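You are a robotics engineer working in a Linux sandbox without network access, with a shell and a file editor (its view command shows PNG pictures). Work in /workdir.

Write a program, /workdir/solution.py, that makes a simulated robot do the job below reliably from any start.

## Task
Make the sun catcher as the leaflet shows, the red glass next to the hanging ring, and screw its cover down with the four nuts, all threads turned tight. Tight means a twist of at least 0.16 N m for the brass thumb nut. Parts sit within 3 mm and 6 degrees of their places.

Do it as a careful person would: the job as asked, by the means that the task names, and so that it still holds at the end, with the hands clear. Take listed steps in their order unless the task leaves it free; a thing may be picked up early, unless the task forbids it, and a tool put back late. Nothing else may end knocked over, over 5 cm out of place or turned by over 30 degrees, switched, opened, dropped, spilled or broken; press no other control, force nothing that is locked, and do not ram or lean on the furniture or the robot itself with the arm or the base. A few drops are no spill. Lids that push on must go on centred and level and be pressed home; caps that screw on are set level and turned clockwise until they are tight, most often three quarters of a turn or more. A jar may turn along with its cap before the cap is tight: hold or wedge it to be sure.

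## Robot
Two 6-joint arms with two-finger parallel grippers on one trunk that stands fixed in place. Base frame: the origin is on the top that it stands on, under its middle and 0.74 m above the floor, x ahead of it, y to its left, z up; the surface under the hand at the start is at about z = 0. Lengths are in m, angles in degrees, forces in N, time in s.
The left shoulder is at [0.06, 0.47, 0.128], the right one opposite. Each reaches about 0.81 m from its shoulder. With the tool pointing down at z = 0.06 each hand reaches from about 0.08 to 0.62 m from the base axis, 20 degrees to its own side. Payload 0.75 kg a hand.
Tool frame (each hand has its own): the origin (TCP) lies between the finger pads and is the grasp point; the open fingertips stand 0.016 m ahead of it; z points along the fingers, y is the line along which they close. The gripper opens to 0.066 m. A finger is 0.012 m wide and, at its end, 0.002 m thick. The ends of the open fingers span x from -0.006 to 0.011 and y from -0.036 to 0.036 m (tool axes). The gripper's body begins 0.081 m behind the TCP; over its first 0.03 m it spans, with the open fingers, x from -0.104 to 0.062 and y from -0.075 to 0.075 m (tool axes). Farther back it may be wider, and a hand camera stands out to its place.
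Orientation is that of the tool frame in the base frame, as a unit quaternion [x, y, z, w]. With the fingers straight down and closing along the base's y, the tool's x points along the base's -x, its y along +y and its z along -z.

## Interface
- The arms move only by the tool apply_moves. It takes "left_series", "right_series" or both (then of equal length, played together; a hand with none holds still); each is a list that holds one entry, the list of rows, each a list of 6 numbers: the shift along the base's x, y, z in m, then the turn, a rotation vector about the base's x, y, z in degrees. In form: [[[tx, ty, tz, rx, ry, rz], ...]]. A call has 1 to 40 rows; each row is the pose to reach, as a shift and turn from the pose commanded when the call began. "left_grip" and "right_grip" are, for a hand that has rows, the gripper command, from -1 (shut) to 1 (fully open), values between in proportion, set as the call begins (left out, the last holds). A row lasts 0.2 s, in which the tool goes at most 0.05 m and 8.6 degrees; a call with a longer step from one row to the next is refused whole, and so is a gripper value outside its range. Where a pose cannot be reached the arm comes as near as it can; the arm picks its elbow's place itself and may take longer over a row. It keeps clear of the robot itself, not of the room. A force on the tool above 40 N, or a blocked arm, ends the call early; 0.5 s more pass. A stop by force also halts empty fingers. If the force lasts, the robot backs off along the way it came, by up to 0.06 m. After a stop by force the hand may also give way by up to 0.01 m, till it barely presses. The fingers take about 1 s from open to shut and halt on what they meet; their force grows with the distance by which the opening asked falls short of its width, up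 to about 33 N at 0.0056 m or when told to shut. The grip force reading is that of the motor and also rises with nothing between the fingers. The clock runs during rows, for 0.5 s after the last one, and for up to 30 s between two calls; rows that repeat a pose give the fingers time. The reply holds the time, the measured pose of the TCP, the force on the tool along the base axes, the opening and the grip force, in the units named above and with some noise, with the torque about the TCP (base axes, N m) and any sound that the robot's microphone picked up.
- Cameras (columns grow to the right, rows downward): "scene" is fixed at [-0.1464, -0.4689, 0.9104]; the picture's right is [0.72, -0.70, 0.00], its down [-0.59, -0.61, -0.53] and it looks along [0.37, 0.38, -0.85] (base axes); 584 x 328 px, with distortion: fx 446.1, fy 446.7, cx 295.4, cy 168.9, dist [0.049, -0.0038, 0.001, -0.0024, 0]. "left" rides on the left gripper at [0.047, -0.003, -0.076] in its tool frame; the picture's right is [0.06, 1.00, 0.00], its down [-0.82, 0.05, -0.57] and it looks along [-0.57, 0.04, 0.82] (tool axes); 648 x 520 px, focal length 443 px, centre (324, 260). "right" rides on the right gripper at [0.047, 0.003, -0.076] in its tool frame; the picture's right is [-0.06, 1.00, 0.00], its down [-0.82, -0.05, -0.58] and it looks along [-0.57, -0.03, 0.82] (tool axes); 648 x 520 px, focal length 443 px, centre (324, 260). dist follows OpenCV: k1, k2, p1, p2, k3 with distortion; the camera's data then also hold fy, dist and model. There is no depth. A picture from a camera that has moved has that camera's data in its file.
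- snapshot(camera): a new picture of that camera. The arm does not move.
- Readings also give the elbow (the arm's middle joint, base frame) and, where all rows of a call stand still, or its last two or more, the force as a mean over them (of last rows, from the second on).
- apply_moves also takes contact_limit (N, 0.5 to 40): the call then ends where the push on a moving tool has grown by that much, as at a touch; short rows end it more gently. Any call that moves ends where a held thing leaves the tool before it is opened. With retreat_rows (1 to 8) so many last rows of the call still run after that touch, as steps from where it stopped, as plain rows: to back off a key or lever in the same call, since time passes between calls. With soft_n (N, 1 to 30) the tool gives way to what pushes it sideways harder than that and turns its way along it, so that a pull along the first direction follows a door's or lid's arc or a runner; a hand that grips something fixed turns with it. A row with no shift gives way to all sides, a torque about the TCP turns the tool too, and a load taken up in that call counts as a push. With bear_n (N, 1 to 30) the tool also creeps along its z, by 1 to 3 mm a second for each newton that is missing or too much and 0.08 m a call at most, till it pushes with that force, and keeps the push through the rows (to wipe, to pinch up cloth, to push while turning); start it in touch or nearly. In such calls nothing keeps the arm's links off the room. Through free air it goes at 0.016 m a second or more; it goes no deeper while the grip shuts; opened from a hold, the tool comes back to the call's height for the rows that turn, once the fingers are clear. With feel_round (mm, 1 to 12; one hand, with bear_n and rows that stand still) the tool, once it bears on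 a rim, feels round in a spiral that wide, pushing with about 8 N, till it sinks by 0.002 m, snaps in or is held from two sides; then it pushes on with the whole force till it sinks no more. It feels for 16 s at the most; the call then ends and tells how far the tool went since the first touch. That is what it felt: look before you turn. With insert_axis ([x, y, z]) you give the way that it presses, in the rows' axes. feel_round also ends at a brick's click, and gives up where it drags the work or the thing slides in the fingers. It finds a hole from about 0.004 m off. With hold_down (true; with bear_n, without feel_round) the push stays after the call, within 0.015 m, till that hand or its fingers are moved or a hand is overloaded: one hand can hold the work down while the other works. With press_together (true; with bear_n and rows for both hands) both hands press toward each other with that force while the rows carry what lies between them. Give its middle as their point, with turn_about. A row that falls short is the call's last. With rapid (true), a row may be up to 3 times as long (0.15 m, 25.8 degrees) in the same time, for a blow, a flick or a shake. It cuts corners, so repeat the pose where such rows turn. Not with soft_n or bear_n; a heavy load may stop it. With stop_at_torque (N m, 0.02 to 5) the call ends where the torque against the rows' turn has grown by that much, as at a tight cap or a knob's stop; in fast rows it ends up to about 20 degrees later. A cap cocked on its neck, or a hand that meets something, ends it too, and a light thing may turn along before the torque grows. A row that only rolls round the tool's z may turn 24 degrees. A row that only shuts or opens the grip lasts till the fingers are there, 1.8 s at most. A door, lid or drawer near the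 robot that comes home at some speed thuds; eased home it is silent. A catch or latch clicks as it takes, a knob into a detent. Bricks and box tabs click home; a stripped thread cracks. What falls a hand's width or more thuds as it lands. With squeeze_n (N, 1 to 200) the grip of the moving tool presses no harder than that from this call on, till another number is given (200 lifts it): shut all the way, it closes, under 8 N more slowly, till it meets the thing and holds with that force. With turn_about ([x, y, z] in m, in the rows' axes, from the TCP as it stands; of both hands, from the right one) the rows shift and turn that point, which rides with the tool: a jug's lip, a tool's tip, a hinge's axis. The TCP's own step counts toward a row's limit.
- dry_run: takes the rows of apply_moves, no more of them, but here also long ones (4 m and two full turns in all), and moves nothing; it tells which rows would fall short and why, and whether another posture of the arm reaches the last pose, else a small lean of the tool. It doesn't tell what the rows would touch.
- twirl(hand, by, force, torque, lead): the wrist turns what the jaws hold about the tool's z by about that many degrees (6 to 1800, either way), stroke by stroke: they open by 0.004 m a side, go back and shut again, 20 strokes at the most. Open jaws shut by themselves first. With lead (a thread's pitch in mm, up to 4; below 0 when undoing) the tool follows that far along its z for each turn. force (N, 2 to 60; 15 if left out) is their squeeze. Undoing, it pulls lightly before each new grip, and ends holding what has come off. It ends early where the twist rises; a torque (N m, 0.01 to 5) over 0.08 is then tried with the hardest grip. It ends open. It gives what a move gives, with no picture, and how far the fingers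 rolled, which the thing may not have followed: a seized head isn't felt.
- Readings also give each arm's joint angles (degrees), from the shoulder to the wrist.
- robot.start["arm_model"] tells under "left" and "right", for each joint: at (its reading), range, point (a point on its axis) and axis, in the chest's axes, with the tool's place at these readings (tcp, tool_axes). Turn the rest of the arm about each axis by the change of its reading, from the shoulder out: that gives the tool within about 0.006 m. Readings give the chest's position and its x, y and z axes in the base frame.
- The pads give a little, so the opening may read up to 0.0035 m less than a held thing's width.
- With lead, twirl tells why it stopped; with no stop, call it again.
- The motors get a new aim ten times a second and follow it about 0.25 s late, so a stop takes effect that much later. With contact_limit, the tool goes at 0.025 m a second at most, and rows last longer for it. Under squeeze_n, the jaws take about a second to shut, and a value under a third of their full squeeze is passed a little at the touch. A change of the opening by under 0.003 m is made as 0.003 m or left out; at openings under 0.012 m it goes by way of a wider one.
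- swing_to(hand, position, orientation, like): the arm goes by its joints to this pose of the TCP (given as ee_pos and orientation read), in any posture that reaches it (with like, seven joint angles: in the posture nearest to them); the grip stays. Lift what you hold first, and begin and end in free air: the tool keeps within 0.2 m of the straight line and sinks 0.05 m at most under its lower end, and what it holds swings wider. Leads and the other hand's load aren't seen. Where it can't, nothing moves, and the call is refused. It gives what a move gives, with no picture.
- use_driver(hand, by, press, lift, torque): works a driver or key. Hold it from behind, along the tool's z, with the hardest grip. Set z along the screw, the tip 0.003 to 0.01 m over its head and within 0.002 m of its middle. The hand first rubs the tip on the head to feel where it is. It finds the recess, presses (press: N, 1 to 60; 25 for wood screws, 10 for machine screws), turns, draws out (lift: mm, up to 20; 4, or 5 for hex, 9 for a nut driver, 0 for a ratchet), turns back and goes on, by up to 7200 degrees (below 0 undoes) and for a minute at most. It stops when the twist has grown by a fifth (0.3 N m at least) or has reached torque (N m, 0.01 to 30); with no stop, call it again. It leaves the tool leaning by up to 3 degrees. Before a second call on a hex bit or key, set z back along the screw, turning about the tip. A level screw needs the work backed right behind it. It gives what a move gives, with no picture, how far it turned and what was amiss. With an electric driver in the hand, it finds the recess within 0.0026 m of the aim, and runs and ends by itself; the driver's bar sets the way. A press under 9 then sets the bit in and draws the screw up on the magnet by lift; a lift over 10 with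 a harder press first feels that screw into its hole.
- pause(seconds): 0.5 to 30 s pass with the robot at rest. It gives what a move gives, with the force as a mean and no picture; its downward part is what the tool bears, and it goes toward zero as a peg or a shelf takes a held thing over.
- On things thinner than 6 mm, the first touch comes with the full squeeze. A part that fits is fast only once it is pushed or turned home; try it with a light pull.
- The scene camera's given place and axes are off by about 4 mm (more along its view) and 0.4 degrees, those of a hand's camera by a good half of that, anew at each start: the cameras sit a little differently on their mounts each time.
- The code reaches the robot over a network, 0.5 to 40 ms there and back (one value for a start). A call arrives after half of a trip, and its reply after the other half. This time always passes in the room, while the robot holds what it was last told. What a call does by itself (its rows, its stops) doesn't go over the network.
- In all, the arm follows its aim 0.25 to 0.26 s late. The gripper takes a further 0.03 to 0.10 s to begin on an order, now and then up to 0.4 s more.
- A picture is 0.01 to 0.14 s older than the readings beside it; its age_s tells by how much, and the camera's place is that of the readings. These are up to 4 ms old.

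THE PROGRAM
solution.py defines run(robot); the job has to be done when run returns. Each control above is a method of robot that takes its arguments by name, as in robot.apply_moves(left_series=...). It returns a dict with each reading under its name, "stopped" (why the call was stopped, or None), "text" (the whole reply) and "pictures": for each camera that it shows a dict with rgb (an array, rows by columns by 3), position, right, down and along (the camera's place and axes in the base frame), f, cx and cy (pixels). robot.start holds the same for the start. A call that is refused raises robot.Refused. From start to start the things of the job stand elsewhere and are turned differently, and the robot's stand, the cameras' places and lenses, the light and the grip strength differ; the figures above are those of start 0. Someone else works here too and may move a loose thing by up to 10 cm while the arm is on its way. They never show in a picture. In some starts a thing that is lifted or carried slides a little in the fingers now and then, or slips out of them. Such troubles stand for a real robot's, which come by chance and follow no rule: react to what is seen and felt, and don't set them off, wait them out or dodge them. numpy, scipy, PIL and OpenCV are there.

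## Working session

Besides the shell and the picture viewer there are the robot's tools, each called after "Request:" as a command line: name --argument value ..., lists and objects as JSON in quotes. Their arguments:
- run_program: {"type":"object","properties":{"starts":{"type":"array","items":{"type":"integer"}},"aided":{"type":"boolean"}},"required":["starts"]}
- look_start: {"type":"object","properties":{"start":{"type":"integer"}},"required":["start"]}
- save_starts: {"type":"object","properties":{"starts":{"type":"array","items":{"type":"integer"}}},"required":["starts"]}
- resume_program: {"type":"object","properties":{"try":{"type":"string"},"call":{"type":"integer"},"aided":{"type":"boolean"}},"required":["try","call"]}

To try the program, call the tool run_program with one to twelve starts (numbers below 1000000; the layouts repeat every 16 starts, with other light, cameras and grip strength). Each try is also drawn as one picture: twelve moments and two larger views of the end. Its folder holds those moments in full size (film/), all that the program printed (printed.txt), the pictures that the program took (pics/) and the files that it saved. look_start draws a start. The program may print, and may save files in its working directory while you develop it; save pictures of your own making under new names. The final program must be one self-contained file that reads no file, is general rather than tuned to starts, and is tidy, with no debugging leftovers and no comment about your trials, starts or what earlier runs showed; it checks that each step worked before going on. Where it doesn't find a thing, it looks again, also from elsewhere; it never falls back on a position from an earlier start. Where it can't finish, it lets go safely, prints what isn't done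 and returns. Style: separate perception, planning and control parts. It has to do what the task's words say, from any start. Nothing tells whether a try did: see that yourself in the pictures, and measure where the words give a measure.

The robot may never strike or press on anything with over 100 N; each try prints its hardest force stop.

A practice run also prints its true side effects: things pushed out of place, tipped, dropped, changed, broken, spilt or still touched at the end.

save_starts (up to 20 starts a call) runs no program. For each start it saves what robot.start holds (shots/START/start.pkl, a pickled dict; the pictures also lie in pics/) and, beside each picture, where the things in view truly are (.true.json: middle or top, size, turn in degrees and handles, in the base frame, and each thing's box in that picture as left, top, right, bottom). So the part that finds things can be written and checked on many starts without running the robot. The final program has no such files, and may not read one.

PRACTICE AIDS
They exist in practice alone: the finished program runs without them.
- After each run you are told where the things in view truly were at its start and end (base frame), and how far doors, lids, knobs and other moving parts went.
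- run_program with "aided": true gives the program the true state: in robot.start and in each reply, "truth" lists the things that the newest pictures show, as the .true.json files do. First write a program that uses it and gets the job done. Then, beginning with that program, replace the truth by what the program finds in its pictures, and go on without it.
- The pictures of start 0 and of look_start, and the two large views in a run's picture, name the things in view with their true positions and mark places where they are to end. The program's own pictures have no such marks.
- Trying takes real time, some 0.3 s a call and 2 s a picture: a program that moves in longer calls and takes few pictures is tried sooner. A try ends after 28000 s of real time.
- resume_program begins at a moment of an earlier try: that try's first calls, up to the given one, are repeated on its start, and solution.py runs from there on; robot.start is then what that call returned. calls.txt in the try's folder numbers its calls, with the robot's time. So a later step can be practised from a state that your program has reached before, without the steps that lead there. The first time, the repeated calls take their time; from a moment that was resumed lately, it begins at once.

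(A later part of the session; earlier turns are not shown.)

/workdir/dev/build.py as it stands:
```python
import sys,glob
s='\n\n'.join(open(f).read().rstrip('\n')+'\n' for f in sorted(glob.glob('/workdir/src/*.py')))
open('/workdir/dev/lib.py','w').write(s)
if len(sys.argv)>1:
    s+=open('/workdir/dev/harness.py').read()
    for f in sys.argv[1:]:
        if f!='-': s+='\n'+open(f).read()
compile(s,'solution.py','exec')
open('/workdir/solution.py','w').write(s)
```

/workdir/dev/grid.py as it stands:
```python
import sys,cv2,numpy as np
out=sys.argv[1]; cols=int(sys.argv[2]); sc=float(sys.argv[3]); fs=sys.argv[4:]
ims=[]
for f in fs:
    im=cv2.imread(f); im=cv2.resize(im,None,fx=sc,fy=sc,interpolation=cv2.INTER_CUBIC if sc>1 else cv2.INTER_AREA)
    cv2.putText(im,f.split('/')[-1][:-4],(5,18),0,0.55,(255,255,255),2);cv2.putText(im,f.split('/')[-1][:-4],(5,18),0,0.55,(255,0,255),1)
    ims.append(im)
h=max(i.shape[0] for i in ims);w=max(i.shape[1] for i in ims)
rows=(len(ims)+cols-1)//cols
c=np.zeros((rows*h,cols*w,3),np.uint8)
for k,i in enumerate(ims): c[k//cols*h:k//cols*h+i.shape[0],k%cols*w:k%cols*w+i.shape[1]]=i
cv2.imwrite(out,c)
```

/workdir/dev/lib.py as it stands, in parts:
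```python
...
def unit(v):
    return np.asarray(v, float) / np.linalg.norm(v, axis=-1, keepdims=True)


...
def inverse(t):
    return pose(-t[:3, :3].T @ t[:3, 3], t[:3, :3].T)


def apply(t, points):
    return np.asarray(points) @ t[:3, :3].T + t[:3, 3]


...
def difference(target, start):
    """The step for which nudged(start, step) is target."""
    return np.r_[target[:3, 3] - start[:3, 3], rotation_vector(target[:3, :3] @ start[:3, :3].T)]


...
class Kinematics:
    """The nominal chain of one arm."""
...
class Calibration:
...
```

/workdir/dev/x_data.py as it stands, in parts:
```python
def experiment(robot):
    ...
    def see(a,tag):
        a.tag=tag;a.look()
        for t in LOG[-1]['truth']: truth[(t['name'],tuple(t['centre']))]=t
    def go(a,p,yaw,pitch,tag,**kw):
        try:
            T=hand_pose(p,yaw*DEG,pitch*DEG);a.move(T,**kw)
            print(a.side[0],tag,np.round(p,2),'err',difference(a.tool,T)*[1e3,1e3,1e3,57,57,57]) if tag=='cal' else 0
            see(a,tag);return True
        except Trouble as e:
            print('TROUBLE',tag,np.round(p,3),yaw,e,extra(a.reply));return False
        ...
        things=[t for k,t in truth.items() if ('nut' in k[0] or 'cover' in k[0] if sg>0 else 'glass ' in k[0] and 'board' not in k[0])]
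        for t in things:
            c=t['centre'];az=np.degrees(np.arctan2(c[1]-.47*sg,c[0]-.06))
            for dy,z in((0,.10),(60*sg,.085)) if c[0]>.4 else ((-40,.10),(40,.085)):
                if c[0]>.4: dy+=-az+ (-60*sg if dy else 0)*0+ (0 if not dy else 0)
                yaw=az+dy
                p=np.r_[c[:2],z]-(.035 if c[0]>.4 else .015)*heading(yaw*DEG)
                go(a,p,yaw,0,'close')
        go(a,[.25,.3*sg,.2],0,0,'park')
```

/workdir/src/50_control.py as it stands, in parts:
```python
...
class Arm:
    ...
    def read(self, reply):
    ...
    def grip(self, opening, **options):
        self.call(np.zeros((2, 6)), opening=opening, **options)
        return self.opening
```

View /workdir/dev/a.png

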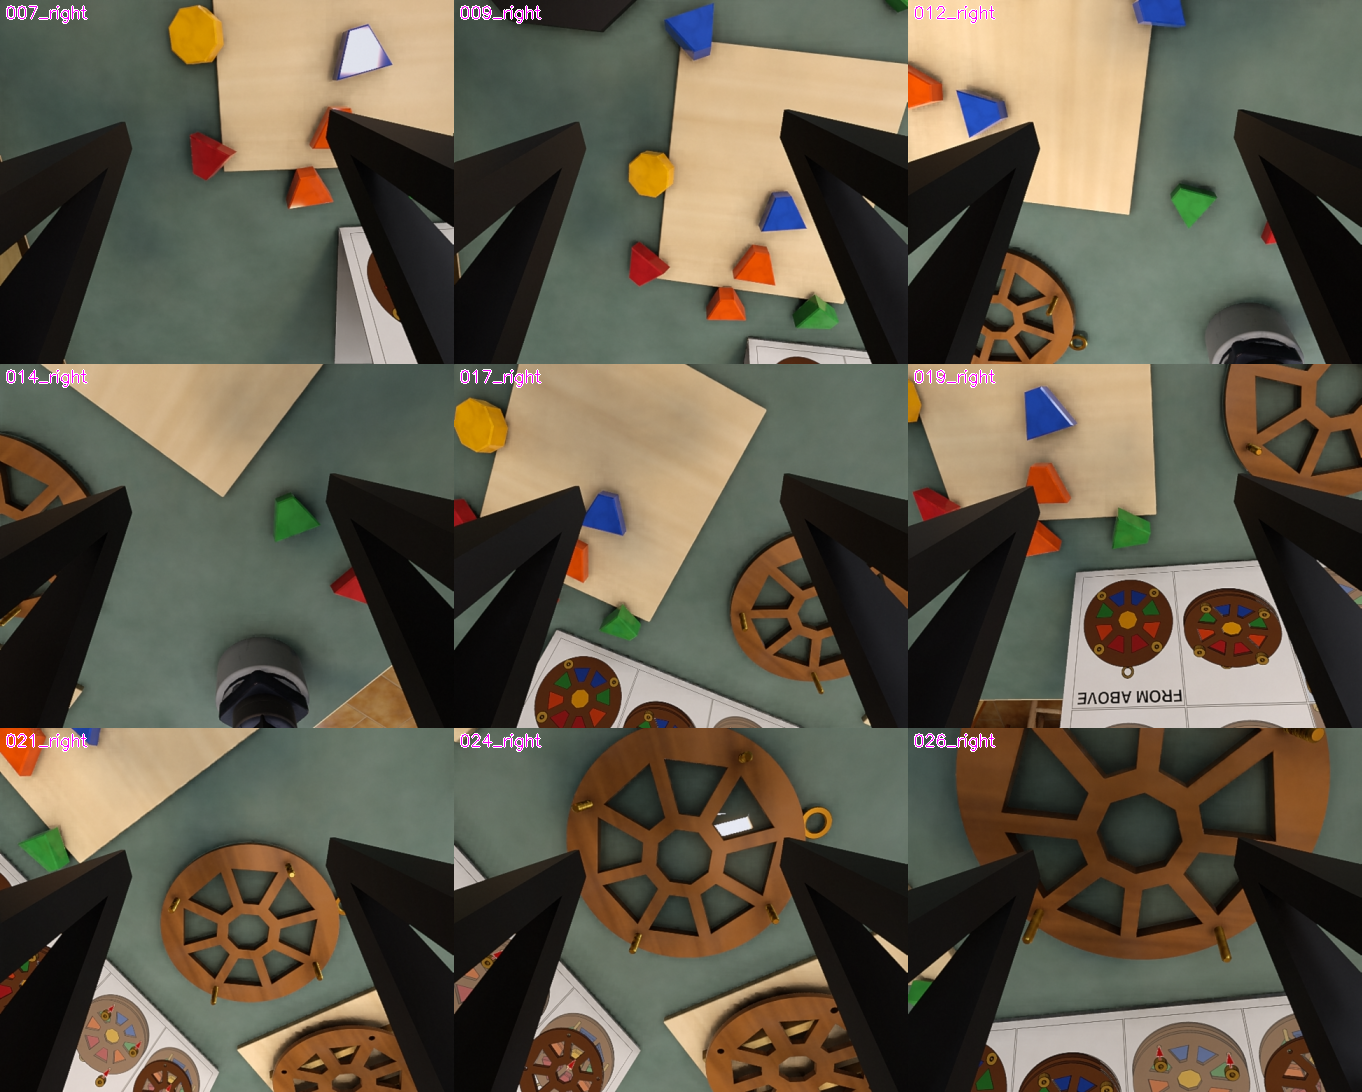

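View /workdir/dev/b.png

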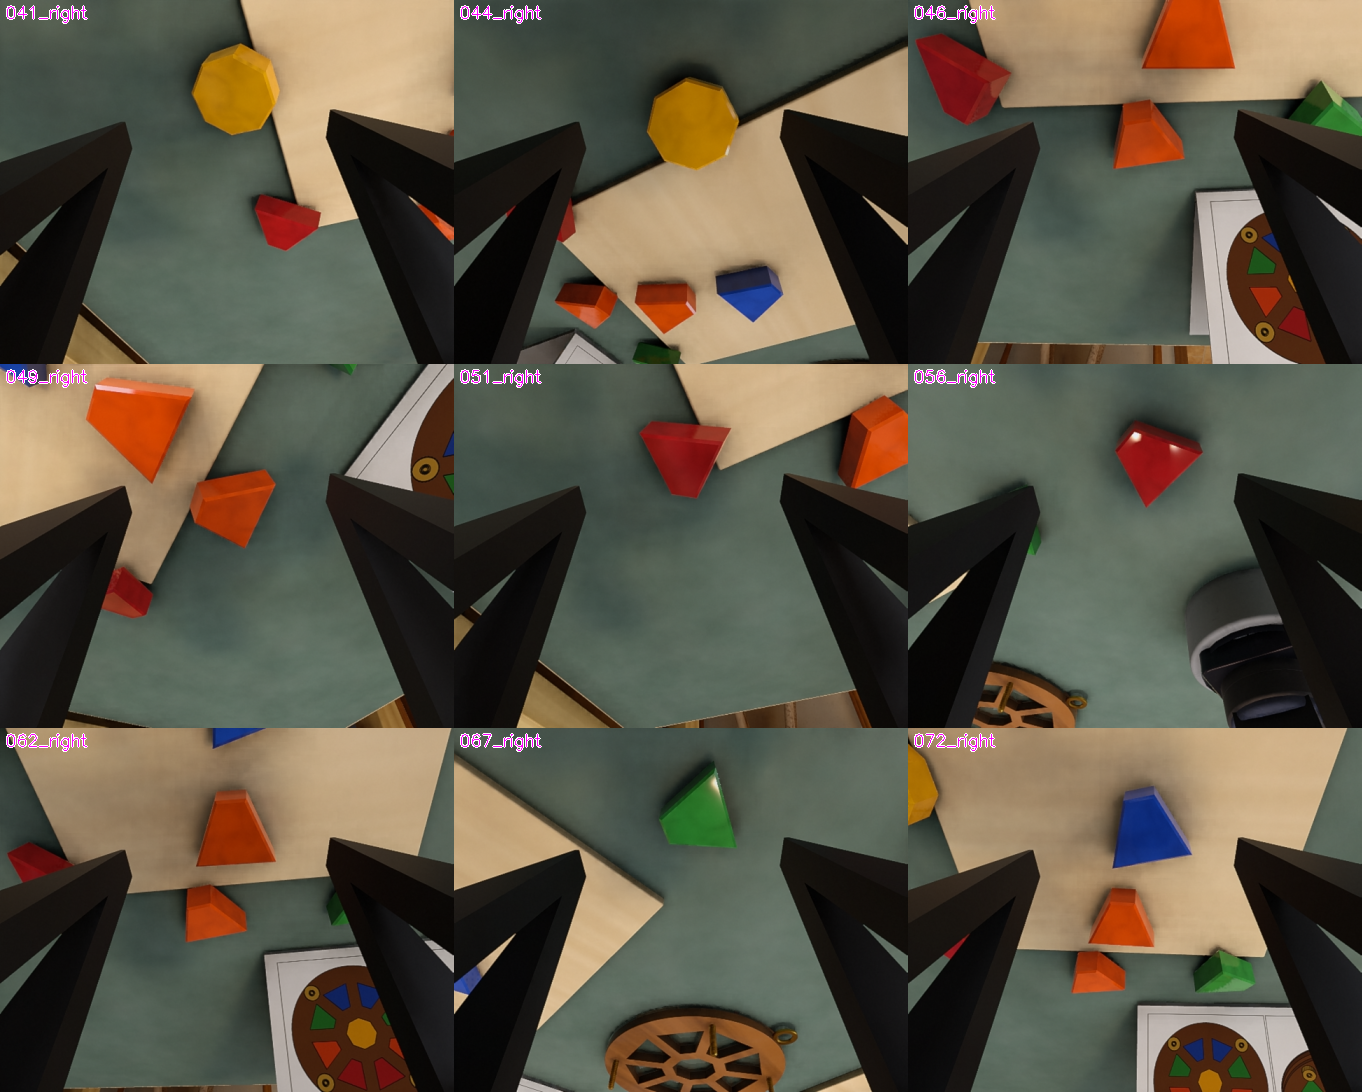

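View /workdir/dev/c.png

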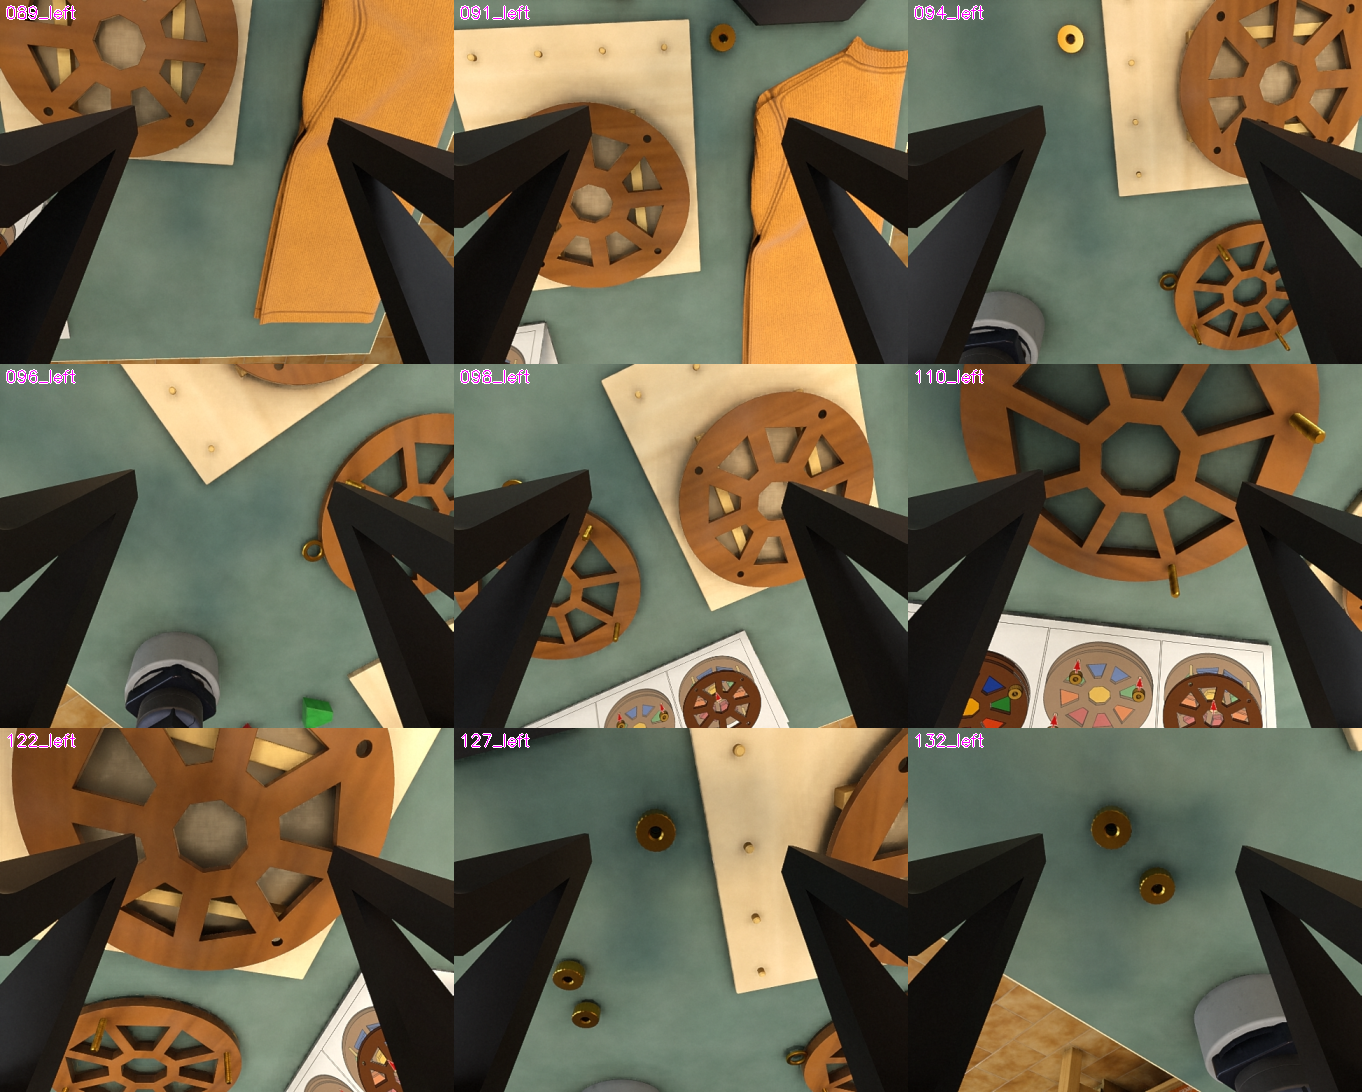

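```bash
cd /workdir; python - <<'E'
s=open('dev/x_data.py').read()
s=s.replace("""        go(a,[.25,.3*sg,.2],0,0,'park')""","""        go(a,[.2,-.2,.1] if sg<0 else [.15,.2,.1],0 if sg<0 else -120,0,'fing')
        for w in (.05,.036,.024,.012,.066):
            a.grip(w);a.robot.pause(seconds=1.0);a.read(a.robot.pause(seconds=.5));see(a,'fing')
        go(a,[.25,.3*sg,.2],0,0,'park')""")
s=s.replace("print(a.side[0],tag,np.round(p,2),'err',difference(a.tool,T)*[1e3,1e3,1e3,57,57,57]) if tag=='cal' else 0","pass")
open('dev/x_data.py','w').write(s)
E
python dev/build.py dev/x_data.py
```

```text
(no output)
```

Request:
run_program --starts '[1,2,4,5]' --aided true

```text
start 1: the program ran to its end; ended at 231 s after 162 calls; force stops 0; side effects: none; picture: runs/009_start1/film.png
truly, at the start (base frame, m): round pocket frame middle [0.355, 0.02, 0.02], turned 95.0 degrees; amber glass sun middle [0.337, -0.334, 0.017], turned -83.0 degrees; orange glass wedge middle [0.346, -0.163, 0.017], turned -34.0 degrees; red glass wedge middle [0.416, -0.359, 0.017], turned 152.0 degrees; red glass wedge middle [0.233, -0.233, 0.017], turned -114.0 degrees; orange glass wedge middle [0.45, -0.279, 0.017], turned 40.0 degrees; green glass wedge middle [0.148, -0.138, 0.009], turned 110.0 degrees; blue glass wedge middle [0.303, -0.255, 0.017], turned 75.0 degrees; blue glass wedge middle [0.11, -0.353, 0.009], turned 15.0 degrees; green glass wedge middle [0.428, -0.199, 0.017], turned -17.0 degrees; fretted cover middle [0.375, 0.262, 0.023], turned -86.0 degrees; brass thumb nut middle [0.08, 0.295, 0.007], turned 163.0 degrees; brass thumb nut middle [0.182, 0.273, 0.007], turned -105.0 degrees; brass thumb nut middle [0.241, 0.226, 0.015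], turned -86.0 degrees; brass thumb nut middle [0.245, 0.172, 0.015], turned -86.0 degrees; slab glass board middle [0.341, -0.264, 0.004], turned -93.0 degrees
truly, at the end (base frame, m): round pocket frame middle [0.355, 0.02, 0.02], turned 95.0 degrees; amber glass sun middle [0.337, -0.334, 0.017], turned -83.0 degrees; orange glass wedge middle [0.346, -0.163, 0.017], turned -34.0 degrees; red glass wedge middle [0.416, -0.359, 0.017], turned 152.0 degrees; red glass wedge middle [0.233, -0.233, 0.017], turned -114.0 degrees; orange glass wedge middle [0.45, -0.279, 0.017], turned 40.0 degrees; green glass wedge middle [0.148, -0.138, 0.009], turned 110.0 degrees; blue glass wedge middle [0.303, -0.255, 0.017], turned 75.0 degrees; blue glass wedge middle [0.11, -0.353, 0.009], turned 15.0 degrees; green glass wedge middle [0.428, -0.199, 0.017], turned -17.0 degrees; fretted cover middle [0.375, 0.262, 0.023], turned -86.0 degrees; brass thumb nut middle [0.08, 0.295, 0.007], turned 163.0 degrees; brass thumb nut middle [0.182, 0.273, 0.007], turned -105.0 degrees; brass thumb nut middle [0.241, 0.226, 0.015], turned -86.0 degrees; brass thumb nut middle [0.245, 0.172, 0.015], turned -86.0 degrees; fretwork board middle [0.347, 0.26, 0.01], turned -86.0 degrees
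TROUBLE cal [ 0.34 -0.01  0.17] 58.95034281337738 the right arm cannot reach [ 0.34 -0.01  0.17] []
TROUBLE close [ 0.1  -0.36  0.1 ] 26.8605382367883 the right arm was stopped: out of reach ["right hand out of reach, approached as far as the arm can: row 9 (row 9: the arm would meet the robot's body; short by 0.017 m and 5.0 degrees)"]
TROUBLE close [ 0.11 -0.37  0.09] 106.8605382367883 the right arm was stopped: out of reach ["right hand out of reach, approached as far as the arm can: row 9 (row 9: the arm would meet the robot's body; short by 0.001 m and 3.0 degrees)"]

start 2: the program ran to its end; ended at 229 s after 164 calls; force stops 0; side effects: none; picture: runs/009_start2/film.png
truly, at the start (base frame, m): round pocket frame middle [0.299, 0.024, 0.02], turned -101.0 degrees; amber glass sun middle [0.302, -0.354, 0.016], turned 31.0 degrees; orange glass wedge middle [0.332, -0.164, 0.017], turned 169.0 degrees; red glass wedge middle [0.423, -0.295, 0.017], turned -152.0 degrees; red glass wedge middle [0.018, -0.186, 0.009], turned 116.0 degrees; orange glass wedge middle [0.39, -0.211, 0.017], turned -155.0 degrees; green glass wedge middle [0.201, -0.135, 0.014], turned 3.0 degrees; blue glass wedge middle [0.345, -0.271, 0.017], turned 89.0 degrees; blue glass wedge middle [0.101, -0.339, 0.009], turned -61.0 degrees; green glass wedge middle [0.428, -0.137, 0.014], turned 57.0 degrees; fretted cover middle [0.366, 0.268, 0.023], turned -91.0 degrees; brass thumb nut middle [0.131, 0.309, 0.007], turned -18.0 degrees; brass thumb nut middle [0.23, 0.244, 0.015], turned -91.0 degrees; brass thumb nut middle [0.088, 0.225, 0.007], turned 130.0 degrees; slab glass board middle [0.325, -0.247, 0.004], turned -95.0 degrees; fretwork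 board middle [0.338, 0.269, 0.01], turned -91.0 degrees
truly, at the end (base frame, m): round pocket frame middle [0.299, 0.024, 0.02], turned -101.0 degrees; amber glass sun middle [0.302, -0.354, 0.016], turned 31.0 degrees; orange glass wedge middle [0.332, -0.164, 0.017], turned 169.0 degrees; red glass wedge middle [0.423, -0.295, 0.017], turned -152.0 degrees; red glass wedge middle [0.018, -0.186, 0.009], turned 116.0 degrees; orange glass wedge middle [0.39, -0.211, 0.017], turned -155.0 degrees; green glass wedge middle [0.201, -0.135, 0.014], turned 3.0 degrees; blue glass wedge middle [0.345, -0.271, 0.017], turned 89.0 degrees; blue glass wedge middle [0.101, -0.339, 0.009], turned -61.0 degrees; green glass wedge middle [0.428, -0.137, 0.014], turned 57.0 degrees; fretted cover middle [0.366, 0.268, 0.023], turned -91.0 degrees; brass thumb nut middle [0.131, 0.309, 0.007], turned -18.0 degrees; brass thumb nut middle [0.23, 0.244, 0.015], turned -91.0 degrees; brass thumb nut middle [0.088, 0.225, 0.007], turned 130.0 degrees; fretwork board middle [0.338, 0.269, 0.01], turned -91.0 degrees; slab glass board middle [0.325, -0.247, 0.004], turned -95.0 degrees
TROUBLE close [ 0.11 -0.35  0.09] 112.62107498307552 the right arm was stopped: out of reach ["right hand out of reach, approached as far as the arm can: row 2 (row 2: the arm would meet the robot's body; short by 0.003 m and 8.0 degrees)"]

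start 4: the program ran to its end; ended at 230 s after 162 calls; force stops 0; side effects: none; picture: runs/009_start4/film.png
truly, at the start (base frame, m): round pocket frame middle [0.341, 0.007, 0.02], turned -95.0 degrees; amber glass sun middle [0.294, -0.276, 0.017], turned -87.0 degrees; orange glass wedge middle [0.381, -0.146, 0.017], turned 138.0 degrees; red glass wedge middle [0.414, -0.234, 0.017], turned 3.0 degrees; red glass wedge middle [0.036, -0.169, 0.009], turned 93.0 degrees; orange glass wedge middle [0.479, -0.238, 0.016], turned -89.0 degrees; green glass wedge middle [0.201, -0.153, 0.012], turned -30.0 degrees; blue glass wedge middle [0.427, -0.314, 0.017], turned -35.0 degrees; blue glass wedge middle [0.272, -0.34, 0.017], turned -6.0 degrees; green glass wedge middle [0.461, -0.16, 0.017], turned 150.0 degrees; fretted cover middle [0.377, 0.289, 0.023], turned -94.0 degrees; brass thumb nut middle [0.191, 0.329, 0.007], turned 155.0 degrees; brass thumb nut middle [0.058, 0.275, 0.007], turned -47.0 degrees; brass thumb nut middle [0.088, 0.228, 0.007], turned -21.0 degrees; brass thumb nut middle [0.107, 0.164, 0.007], turned 71.0 degrees; fretwork board middle [0.349, 0.291, 0.01], turned -94.0 degrees
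truly, at the end (base frame, m): round pocket frame middle [0.341, 0.007, 0.02], turned -95.0 degrees; amber glass sun middle [0.294, -0.276, 0.017], turned -87.0 degrees; orange glass wedge middle [0.381, -0.146, 0.017], turned 138.0 degrees; red glass wedge middle [0.414, -0.234, 0.017], turned 3.0 degrees; orange glass wedge middle [0.479, -0.238, 0.016], turned -89.0 degrees; green glass wedge middle [0.201, -0.153, 0.012], turned -30.0 degrees; blue glass wedge middle [0.427, -0.314, 0.017], turned -35.0 degrees; blue glass wedge middle [0.272, -0.34, 0.017], turned -6.0 degrees; green glass wedge middle [0.461, -0.16, 0.017], turned 150.0 degrees; fretted cover middle [0.377, 0.289, 0.023], turned -94.0 degrees; brass thumb nut middle [0.191, 0.329, 0.007], turned 155.0 degrees; brass thumb nut middle [0.058, 0.275, 0.007], turned -47.0 degrees; brass thumb nut middle [0.088, 0.228, 0.007], turned -21.0 degrees; brass thumb nut middle [0.107, 0.164, 0.007], turned 71.0 degrees; fretwork board middle [0.349, 0.291, 0.01], turned -94.0 degrees; slab glass board middle [0.349, -0.242, 0.004], turned -89.0 degrees
TROUBLE cal [ 0.33 -0.02  0.17] 59.49772365809791 the right arm cannot reach [ 0.33 -0.02  0.17] []

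start 5: the program ran to its end; ended at 234 s after 164 calls; force stops 0; side effects: none; picture: runs/009_start5/film.png
truly, at the start (base frame, m): round pocket frame middle [0.279, 0.011, 0.02], turned -95.0 degrees; amber glass sun middle [0.33, -0.359, 0.016], turned -102.0 degrees; orange glass wedge middle [0.3, -0.138, 0.015], turned -77.0 degrees; red glass wedge middle [0.417, -0.272, 0.017], turned 10.0 degrees; red glass wedge middle [0.165, -0.169, 0.009], turned -36.0 degrees; orange glass wedge middle [0.478, -0.288, 0.012], turned 89.0 degrees; green glass wedge middle [0.149, -0.242, 0.009], turned -174.0 degrees; blue glass wedge middle [0.338, -0.258, 0.017], turned 112.0 degrees; blue glass wedge middle [0.102, -0.331, 0.009], turned 177.0 degrees; green glass wedge middle [0.479, -0.171, 0.012], turned -105.0 degrees; fretted cover middle [0.377, 0.263, 0.023], turned -94.0 degrees; brass thumb nut middle [0.06, 0.26, 0.007], turned -23.0 degrees; brass thumb nut middle [0.161, 0.22, 0.007], turned -142.0 degrees; brass thumb nut middle [0.157, 0.151, 0.007], turned 118.0 degrees; slab glass board middle [0.335, -0.25, 0.004], turned -90.0 degrees; fretwork board middle [0.349, 0.265, 0.01], turned -94.0 degrees
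truly, at the end (base frame, m): round pocket frame middle [0.279, 0.011, 0.02], turned -95.0 degrees; amber glass sun middle [0.33, -0.359, 0.016], turned -102.0 degrees; orange glass wedge middle [0.3, -0.138, 0.015], turned -77.0 degrees; red glass wedge middle [0.417, -0.272, 0.017], turned 10.0 degrees; red glass wedge middle [0.165, -0.169, 0.009], turned -36.0 degrees; orange glass wedge middle [0.478, -0.288, 0.012], turned 89.0 degrees; green glass wedge middle [0.149, -0.242, 0.009], turned -174.0 degrees; blue glass wedge middle [0.338, -0.258, 0.017], turned 112.0 degrees; blue glass wedge middle [0.102, -0.331, 0.009], turned 177.0 degrees; green glass wedge middle [0.479, -0.171, 0.012], turned -105.0 degrees; fretted cover middle [0.377, 0.263, 0.023], turned -94.0 degrees; brass thumb nut middle [0.06, 0.26, 0.007], turned -23.0 degrees; brass thumb nut middle [0.243, 0.3, 0.015], turned -94.0 degrees; brass thumb nut middle [0.161, 0.22, 0.007], turned -142.0 degrees; brass thumb nut middle [0.157, 0.151, 0.007], turned 118.0 degrees; slab glass board middle [0.335, -0.25, 0.004], turned -90.0 degrees
TROUBLE close [ 0.11 -0.34  0.09] 113.1873737645758 the right arm was stopped: out of reach ["right hand out of reach, approached as far as the arm can: row 12 (row 12: the arm would meet the robot's body; short by 0.002 m and 5.0 degrees)"]
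```

```bash
cd /workdir; ls runs; ls -la runs/009_start1/log.pkl runs/009_start1/calls.txt; stat -c '%y %n' runs/009_start*/log.pkl solution.py
```

```text
002_start1
003_start0
004_start0
005_start0
006_start0
007_start0
008_start3
009_start1
009_start2
009_start4
009_start5
-rw-r--r-- 1 agent agent    3372 Jan  1  1970 runs/009_start1/calls.txt
-rw-r--r-- 1 agent agent 3291878 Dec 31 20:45 runs/009_start1/log.pkl
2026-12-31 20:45:32.573566405 +0000 runs/009_start1/log.pkl
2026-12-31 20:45:36.937566589 +0000 runs/009_start2/log.pkl
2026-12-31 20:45:35.069566511 +0000 runs/009_start4/log.pkl
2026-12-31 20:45:35.869566544 +0000 runs/009_start5/log.pkl
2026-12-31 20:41:33.190047667 +0000 solution.py
```

```bash
cd /workdir
cat > dev/col0.py <<'E'
import pickle,glob,json,cv2,numpy as np,collections
np.set_printoptions(linewidth=200,suppress=True,precision=2)
S=collections.defaultdict(list)
for d in sorted(glob.glob('shots/*')):
    for cam in('scene','left','right'):
        f=glob.glob(f'{d}/pics/*{cam}.png')
        if not f: continue
        tj=glob.glob(f'{d}/**/*{cam}.true.json',recursive=True)
        T=json.load(open(tj[0]));im=cv2.imread(f[0])[...,::-1]
        T=T['things'] if isinstance(T,dict) and 'things' in T else T
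        if d.endswith('/0') and cam=='scene': print(T[:2] if isinstance(T,list) else list(T.items())[:2])
        for t in T:
            b=t.get('box')
            if not b: continue
            cx,cy=(b[0]+b[2])/2,(b[1]+b[3])/2;r=max(1,(b[2]-b[0])/8)
            p=im[int(cy-r):int(cy+r)+1,int(cx-r):int(cx+r)+1].reshape(-1,3)
            if len(p): S[t['name']].append(np.median(p,0))
for k,v in S.items():
    v=np.array(v,np.float32);h=cv2.cvtColor(v[None]/255,cv2.COLOR_RGB2HSV)[0];h[:,0]=(h[:,0]+60)%360-60
    ok=(h[:,2]>.3)&(h[:,1]>.5)
    if ok.sum()>3: print(k,len(v),ok.sum(),'H',np.percentile(h[ok,0],[0,10,50,90,100]),'S',np.percentile(h[ok,1],[0,10,50,90,100]),'V',np.percentile(h[ok,2],[0,50,100]))
E
python dev/col0.py
```

```text
[{'name': 'round pocket frame', 'centre': [0.208, 0.014, 0.02], 'size': [0.19, 0.211, 0.04], 'yaw': 0.0, 'tilt': 0, 'foot_top_z': [0.0, 0.04], 'box': [219, 129, 299, 201]}, {'name': 'amber glass sun', 'centre': [0.285, -0.32, 0.017], 'size': [0.042, 0.042, 0.018], 'yaw': -80.0, 'tilt': 0, 'foot_top_z': [0.008, 0.026], 'box': [374, 221, 397, 243]}]
round pocket frame 41 24 H [24.83 26.2  27.61 36.28 40.27] S [0.51 0.53 0.64 0.76 0.78] V [0.3  0.42 0.73]
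amber glass sun 27 27 H [39.27 40.74 41.75 44.99 47.24] S [0.82 0.92 0.99 1.   1.  ] V [0.77 0.94 1.  ]
orange glass wedge 61 61 H [16.54 18.1  19.4  21.05 23.16] S [0.85 0.91 0.96 0.99 1.  ] V [0.65 0.92 1.  ]
red glass wedge 45 45 H [-0.49  0.35  1.26  2.7   7.18] S [0.77 0.8  0.83 0.86 0.88] V [0.5  0.78 0.93]
green glass wedge 52 50 H [ 84.83 109.01 115.73 120.   121.26] S [0.5  0.55 0.62 0.64 0.66] V [0.36 0.58 0.79]
blue glass wedge 46 45 H [221.57 222.07 223.14 224.49 227.55] S [0.65 0.71 0.77 0.81 0.86] V [0.51 0.65 0.82]
fretted cover 32 29 H [25.64 26.2  26.97 28.4  29.32] S [0.64 0.66 0.7  0.75 0.8 ] V [0.51 0.61 0.78]
brass thumb nut 53 33 H [32.03 32.5  34.86 38.11 39.46] S [0.76 0.82 0.88 0.94 0.95] V [0.31 0.41 0.66]
fretwork board 18 16 H [20.29 25.93 26.84 27.47 29.72] S [0.55 0.65 0.69 0.74 0.74] V [0.49 0.62 0.78]
```

```bash
cd /workdir; F=$(python -c "
import pickle
st,L=pickle.load(open('runs/009_start1/log.pkl','rb'))
print(' '.join('runs/009_start1/pics/'+e['picture']['file'] for e in L if e['kind']=='view' and e['tag']=='fing' and e['side']=='right'))
import sys
print([e['opening'] for e in L if e['kind']=='view' and e['tag']=='fing'],file=sys.stderr)
"); python dev/grid.py dev/a.png 3 0.8 $F
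```

```text
[0.066, 0.05, 0.036, 0.024, 0.012, 0.0653, 0.066, 0.05, 0.036, 0.024, 0.012, 0.0657]
```

View /workdir/dev/a.png

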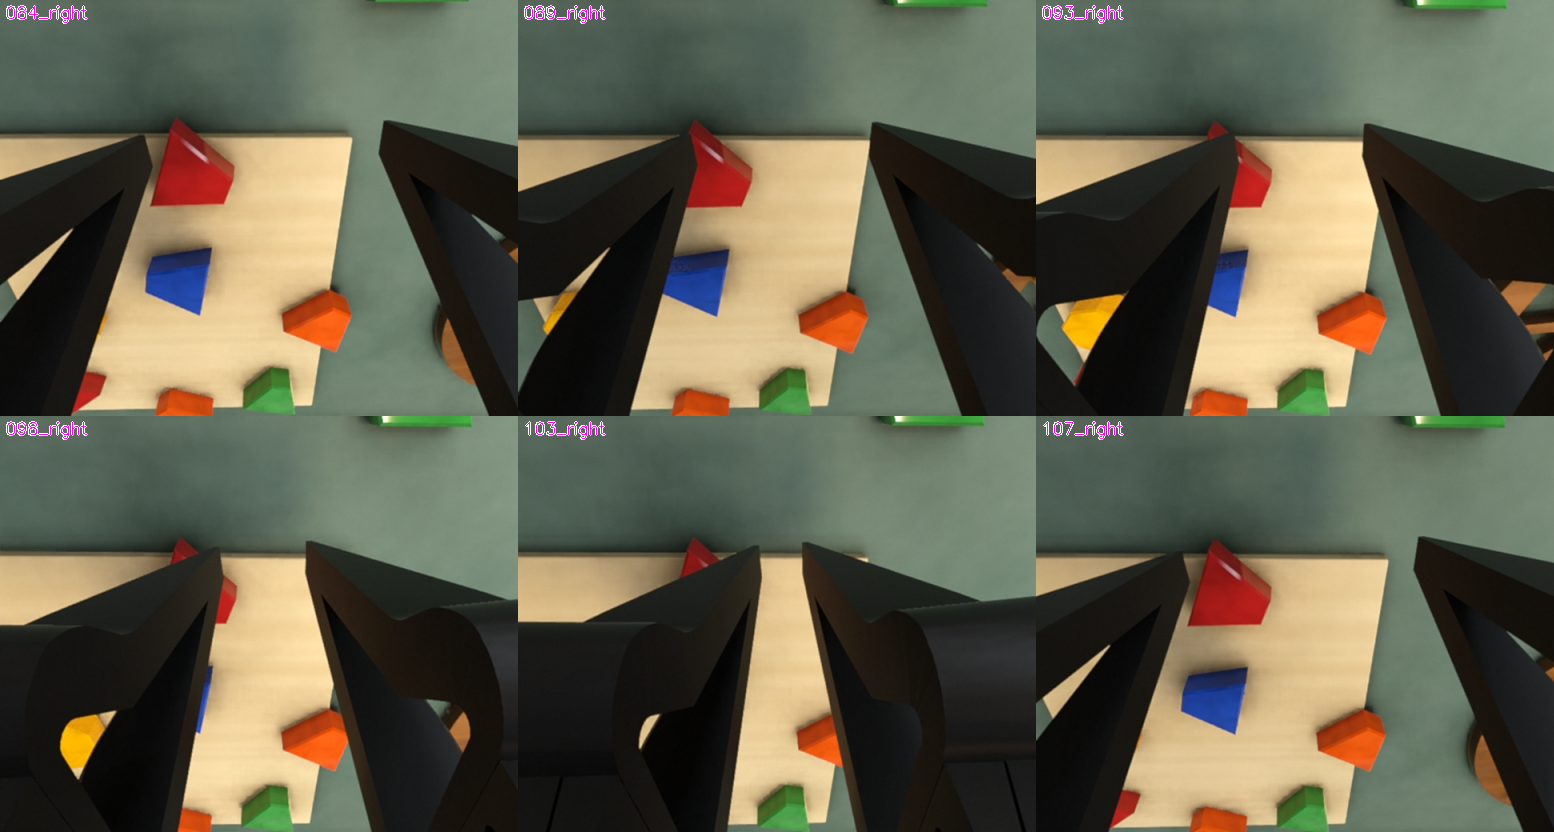

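```bash
cd /workdir; cat > dev/fing1.py <<'E'
import sys;sys.path.insert(0,'dev')
from lib import *
import pickle
np.set_printoptions(linewidth=200,suppress=True,precision=2)
# straight silhouette lines of the fingers at several openings -> 3D lines (nominal mount)
res={}
for run in('009_start1','009_start2','009_start4','009_start5'):
    st,L=pickle.load(open(f'runs/{run}/log.pkl','rb'))
    for side in('left','right'):
        kin=Kinematics(st,side);cal=Calibration(kin,st['pictures'][side],side);M=cal.mount
        V=[e for e in L if e['kind']=='view' and e['tag']=='fing' and e['side']==side][:5]
        for sg in(-1,1):
            planes={'up':[],'low':[]};corners=[]
            for e in V:
                p=e['picture'];im=cv2.imread(f"runs/{run}/pics/{p['file']}").astype(np.float32).max(2)
                w=e['opening']
                def pr(X):
                    Y=apply(inverse(M),X);return Y[...,:2]/Y[...,2:]*p['f']+[p['cx'],p['cy']]
                B=pr([.006,sg*w/2,.016]);m=(cv2.GaussianBlur(im,(0,0),.7)<72)
                up=[];low=[]
                for k in range(25,110,3):
                    c=int(B[0]+sg*k)
                    if 0<=c<648:
                        col=m[120:300,c];r=[i for i in range(len(col)-12) if col[i:i+12].all()]
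                        if r: up.append((c,120+r[0]-.5))
                for r in range(240,500,5):
                    row=m[r];c=int(pr([0,0,.016])[0]-(r-180)*0.0)
                    while 0<c<647 and not (row[c] and row[np.clip(c+sg*np.arange(12),0,647)].all()): c+=sg
                    if 0<c<647: low.append((c-sg*.5,r))
                for name,P in(('up',up),('low',low)):
                    P=np.array(P,np.float32);vx,vy,x0,y0=cv2.fitLine(P,cv2.DIST_L1,0,.01,.01).ravel()
                    rays=np.array([[(x0+t*vx-p['cx'])/p['f'],(y0+t*vy-p['cy'])/p['f'],1] for t in(-50,50)])@M[:3,:3].T
                    n=unit(np.cross(*rays));planes[name].append((n,n@(M[:3,3]-[0,sg*w/2,0])))
            for name,P in planes.items():
                N=np.array([a for a,b in P]);d=np.array([b for a,b in P]);out=[]
                for z in(.016,-.04):
                    r=least_squares(lambda v:(N@np.r_[v,z]-d)*1000,[0,0],loss='cauchy',f_scale=.2);out+=[r.x[0]*1000,sg*r.x[1]*1000]
                res.setdefault((side,name,sg),[]).append(out)
for k,v in res.items(): print(k,np.round(v,1).tolist())
E
python dev/fing1.py
```

```text
('left', 'up', -1) [[4.3, 1.7, 15.3, 26.4], [2.5, 11.1, 27.6, -6.0], [10.1, 1.3, 18.5, 33.0], [7.3, -1.1, 17.6, 24.3]]
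('left', 'low', -1) [[-4.8, 0.1, -25.2, 5.5], [-5.2, 1.1, -24.7, 6.3], [-2.6, 0.4, -23.2, 6.1], [-3.7, -3.5, -24.4, 2.1]]
('left', 'up', 1) [[4.1, 1.4, 14.8, 27.3], [5.1, 3.1, 17.1, 26.4], [8.2, 5.4, 20.3, 26.9], [5.2, 11.9, 23.4, 15.2]]
('left', 'low', 1) [[-5.1, -0.1, -25.6, 5.7], [-5.0, -0.8, -25.5, 5.3], [-3.0, 0.3, -23.9, 6.2], [-3.5, 3.6, -24.2, 9.6]]
('right', 'up', -1) [[16.1, 4.9, 33.5, -3.6], [5.1, 3.8, 16.7, 26.8], [13.0, -2.6, 33.4, -5.4], [11.5, -1.9, 22.2, 24.0]]
('right', 'low', -1) [[-1.8, -0.9, -22.1, 4.9], [-6.0, 0.3, -26.5, 5.7], [0.9, 2.6, -19.4, 8.4], [4.3, -1.7, -16.6, 3.8]]
('right', 'up', 1) [[9.0, 3.7, 20.7, 26.5], [6.4, 1.5, 17.7, 26.2], [10.5, -1.6, 25.0, 12.2], [12.2, -0.3, 23.1, 25.0]]
('right', 'low', 1) [[-2.5, 2.0, -21.9, 7.0], [-6.6, 1.2, -26.0, 6.3], [-0.3, -1.7, -20.0, 3.4], [3.0, 1.8, -16.5, 7.0]]
```

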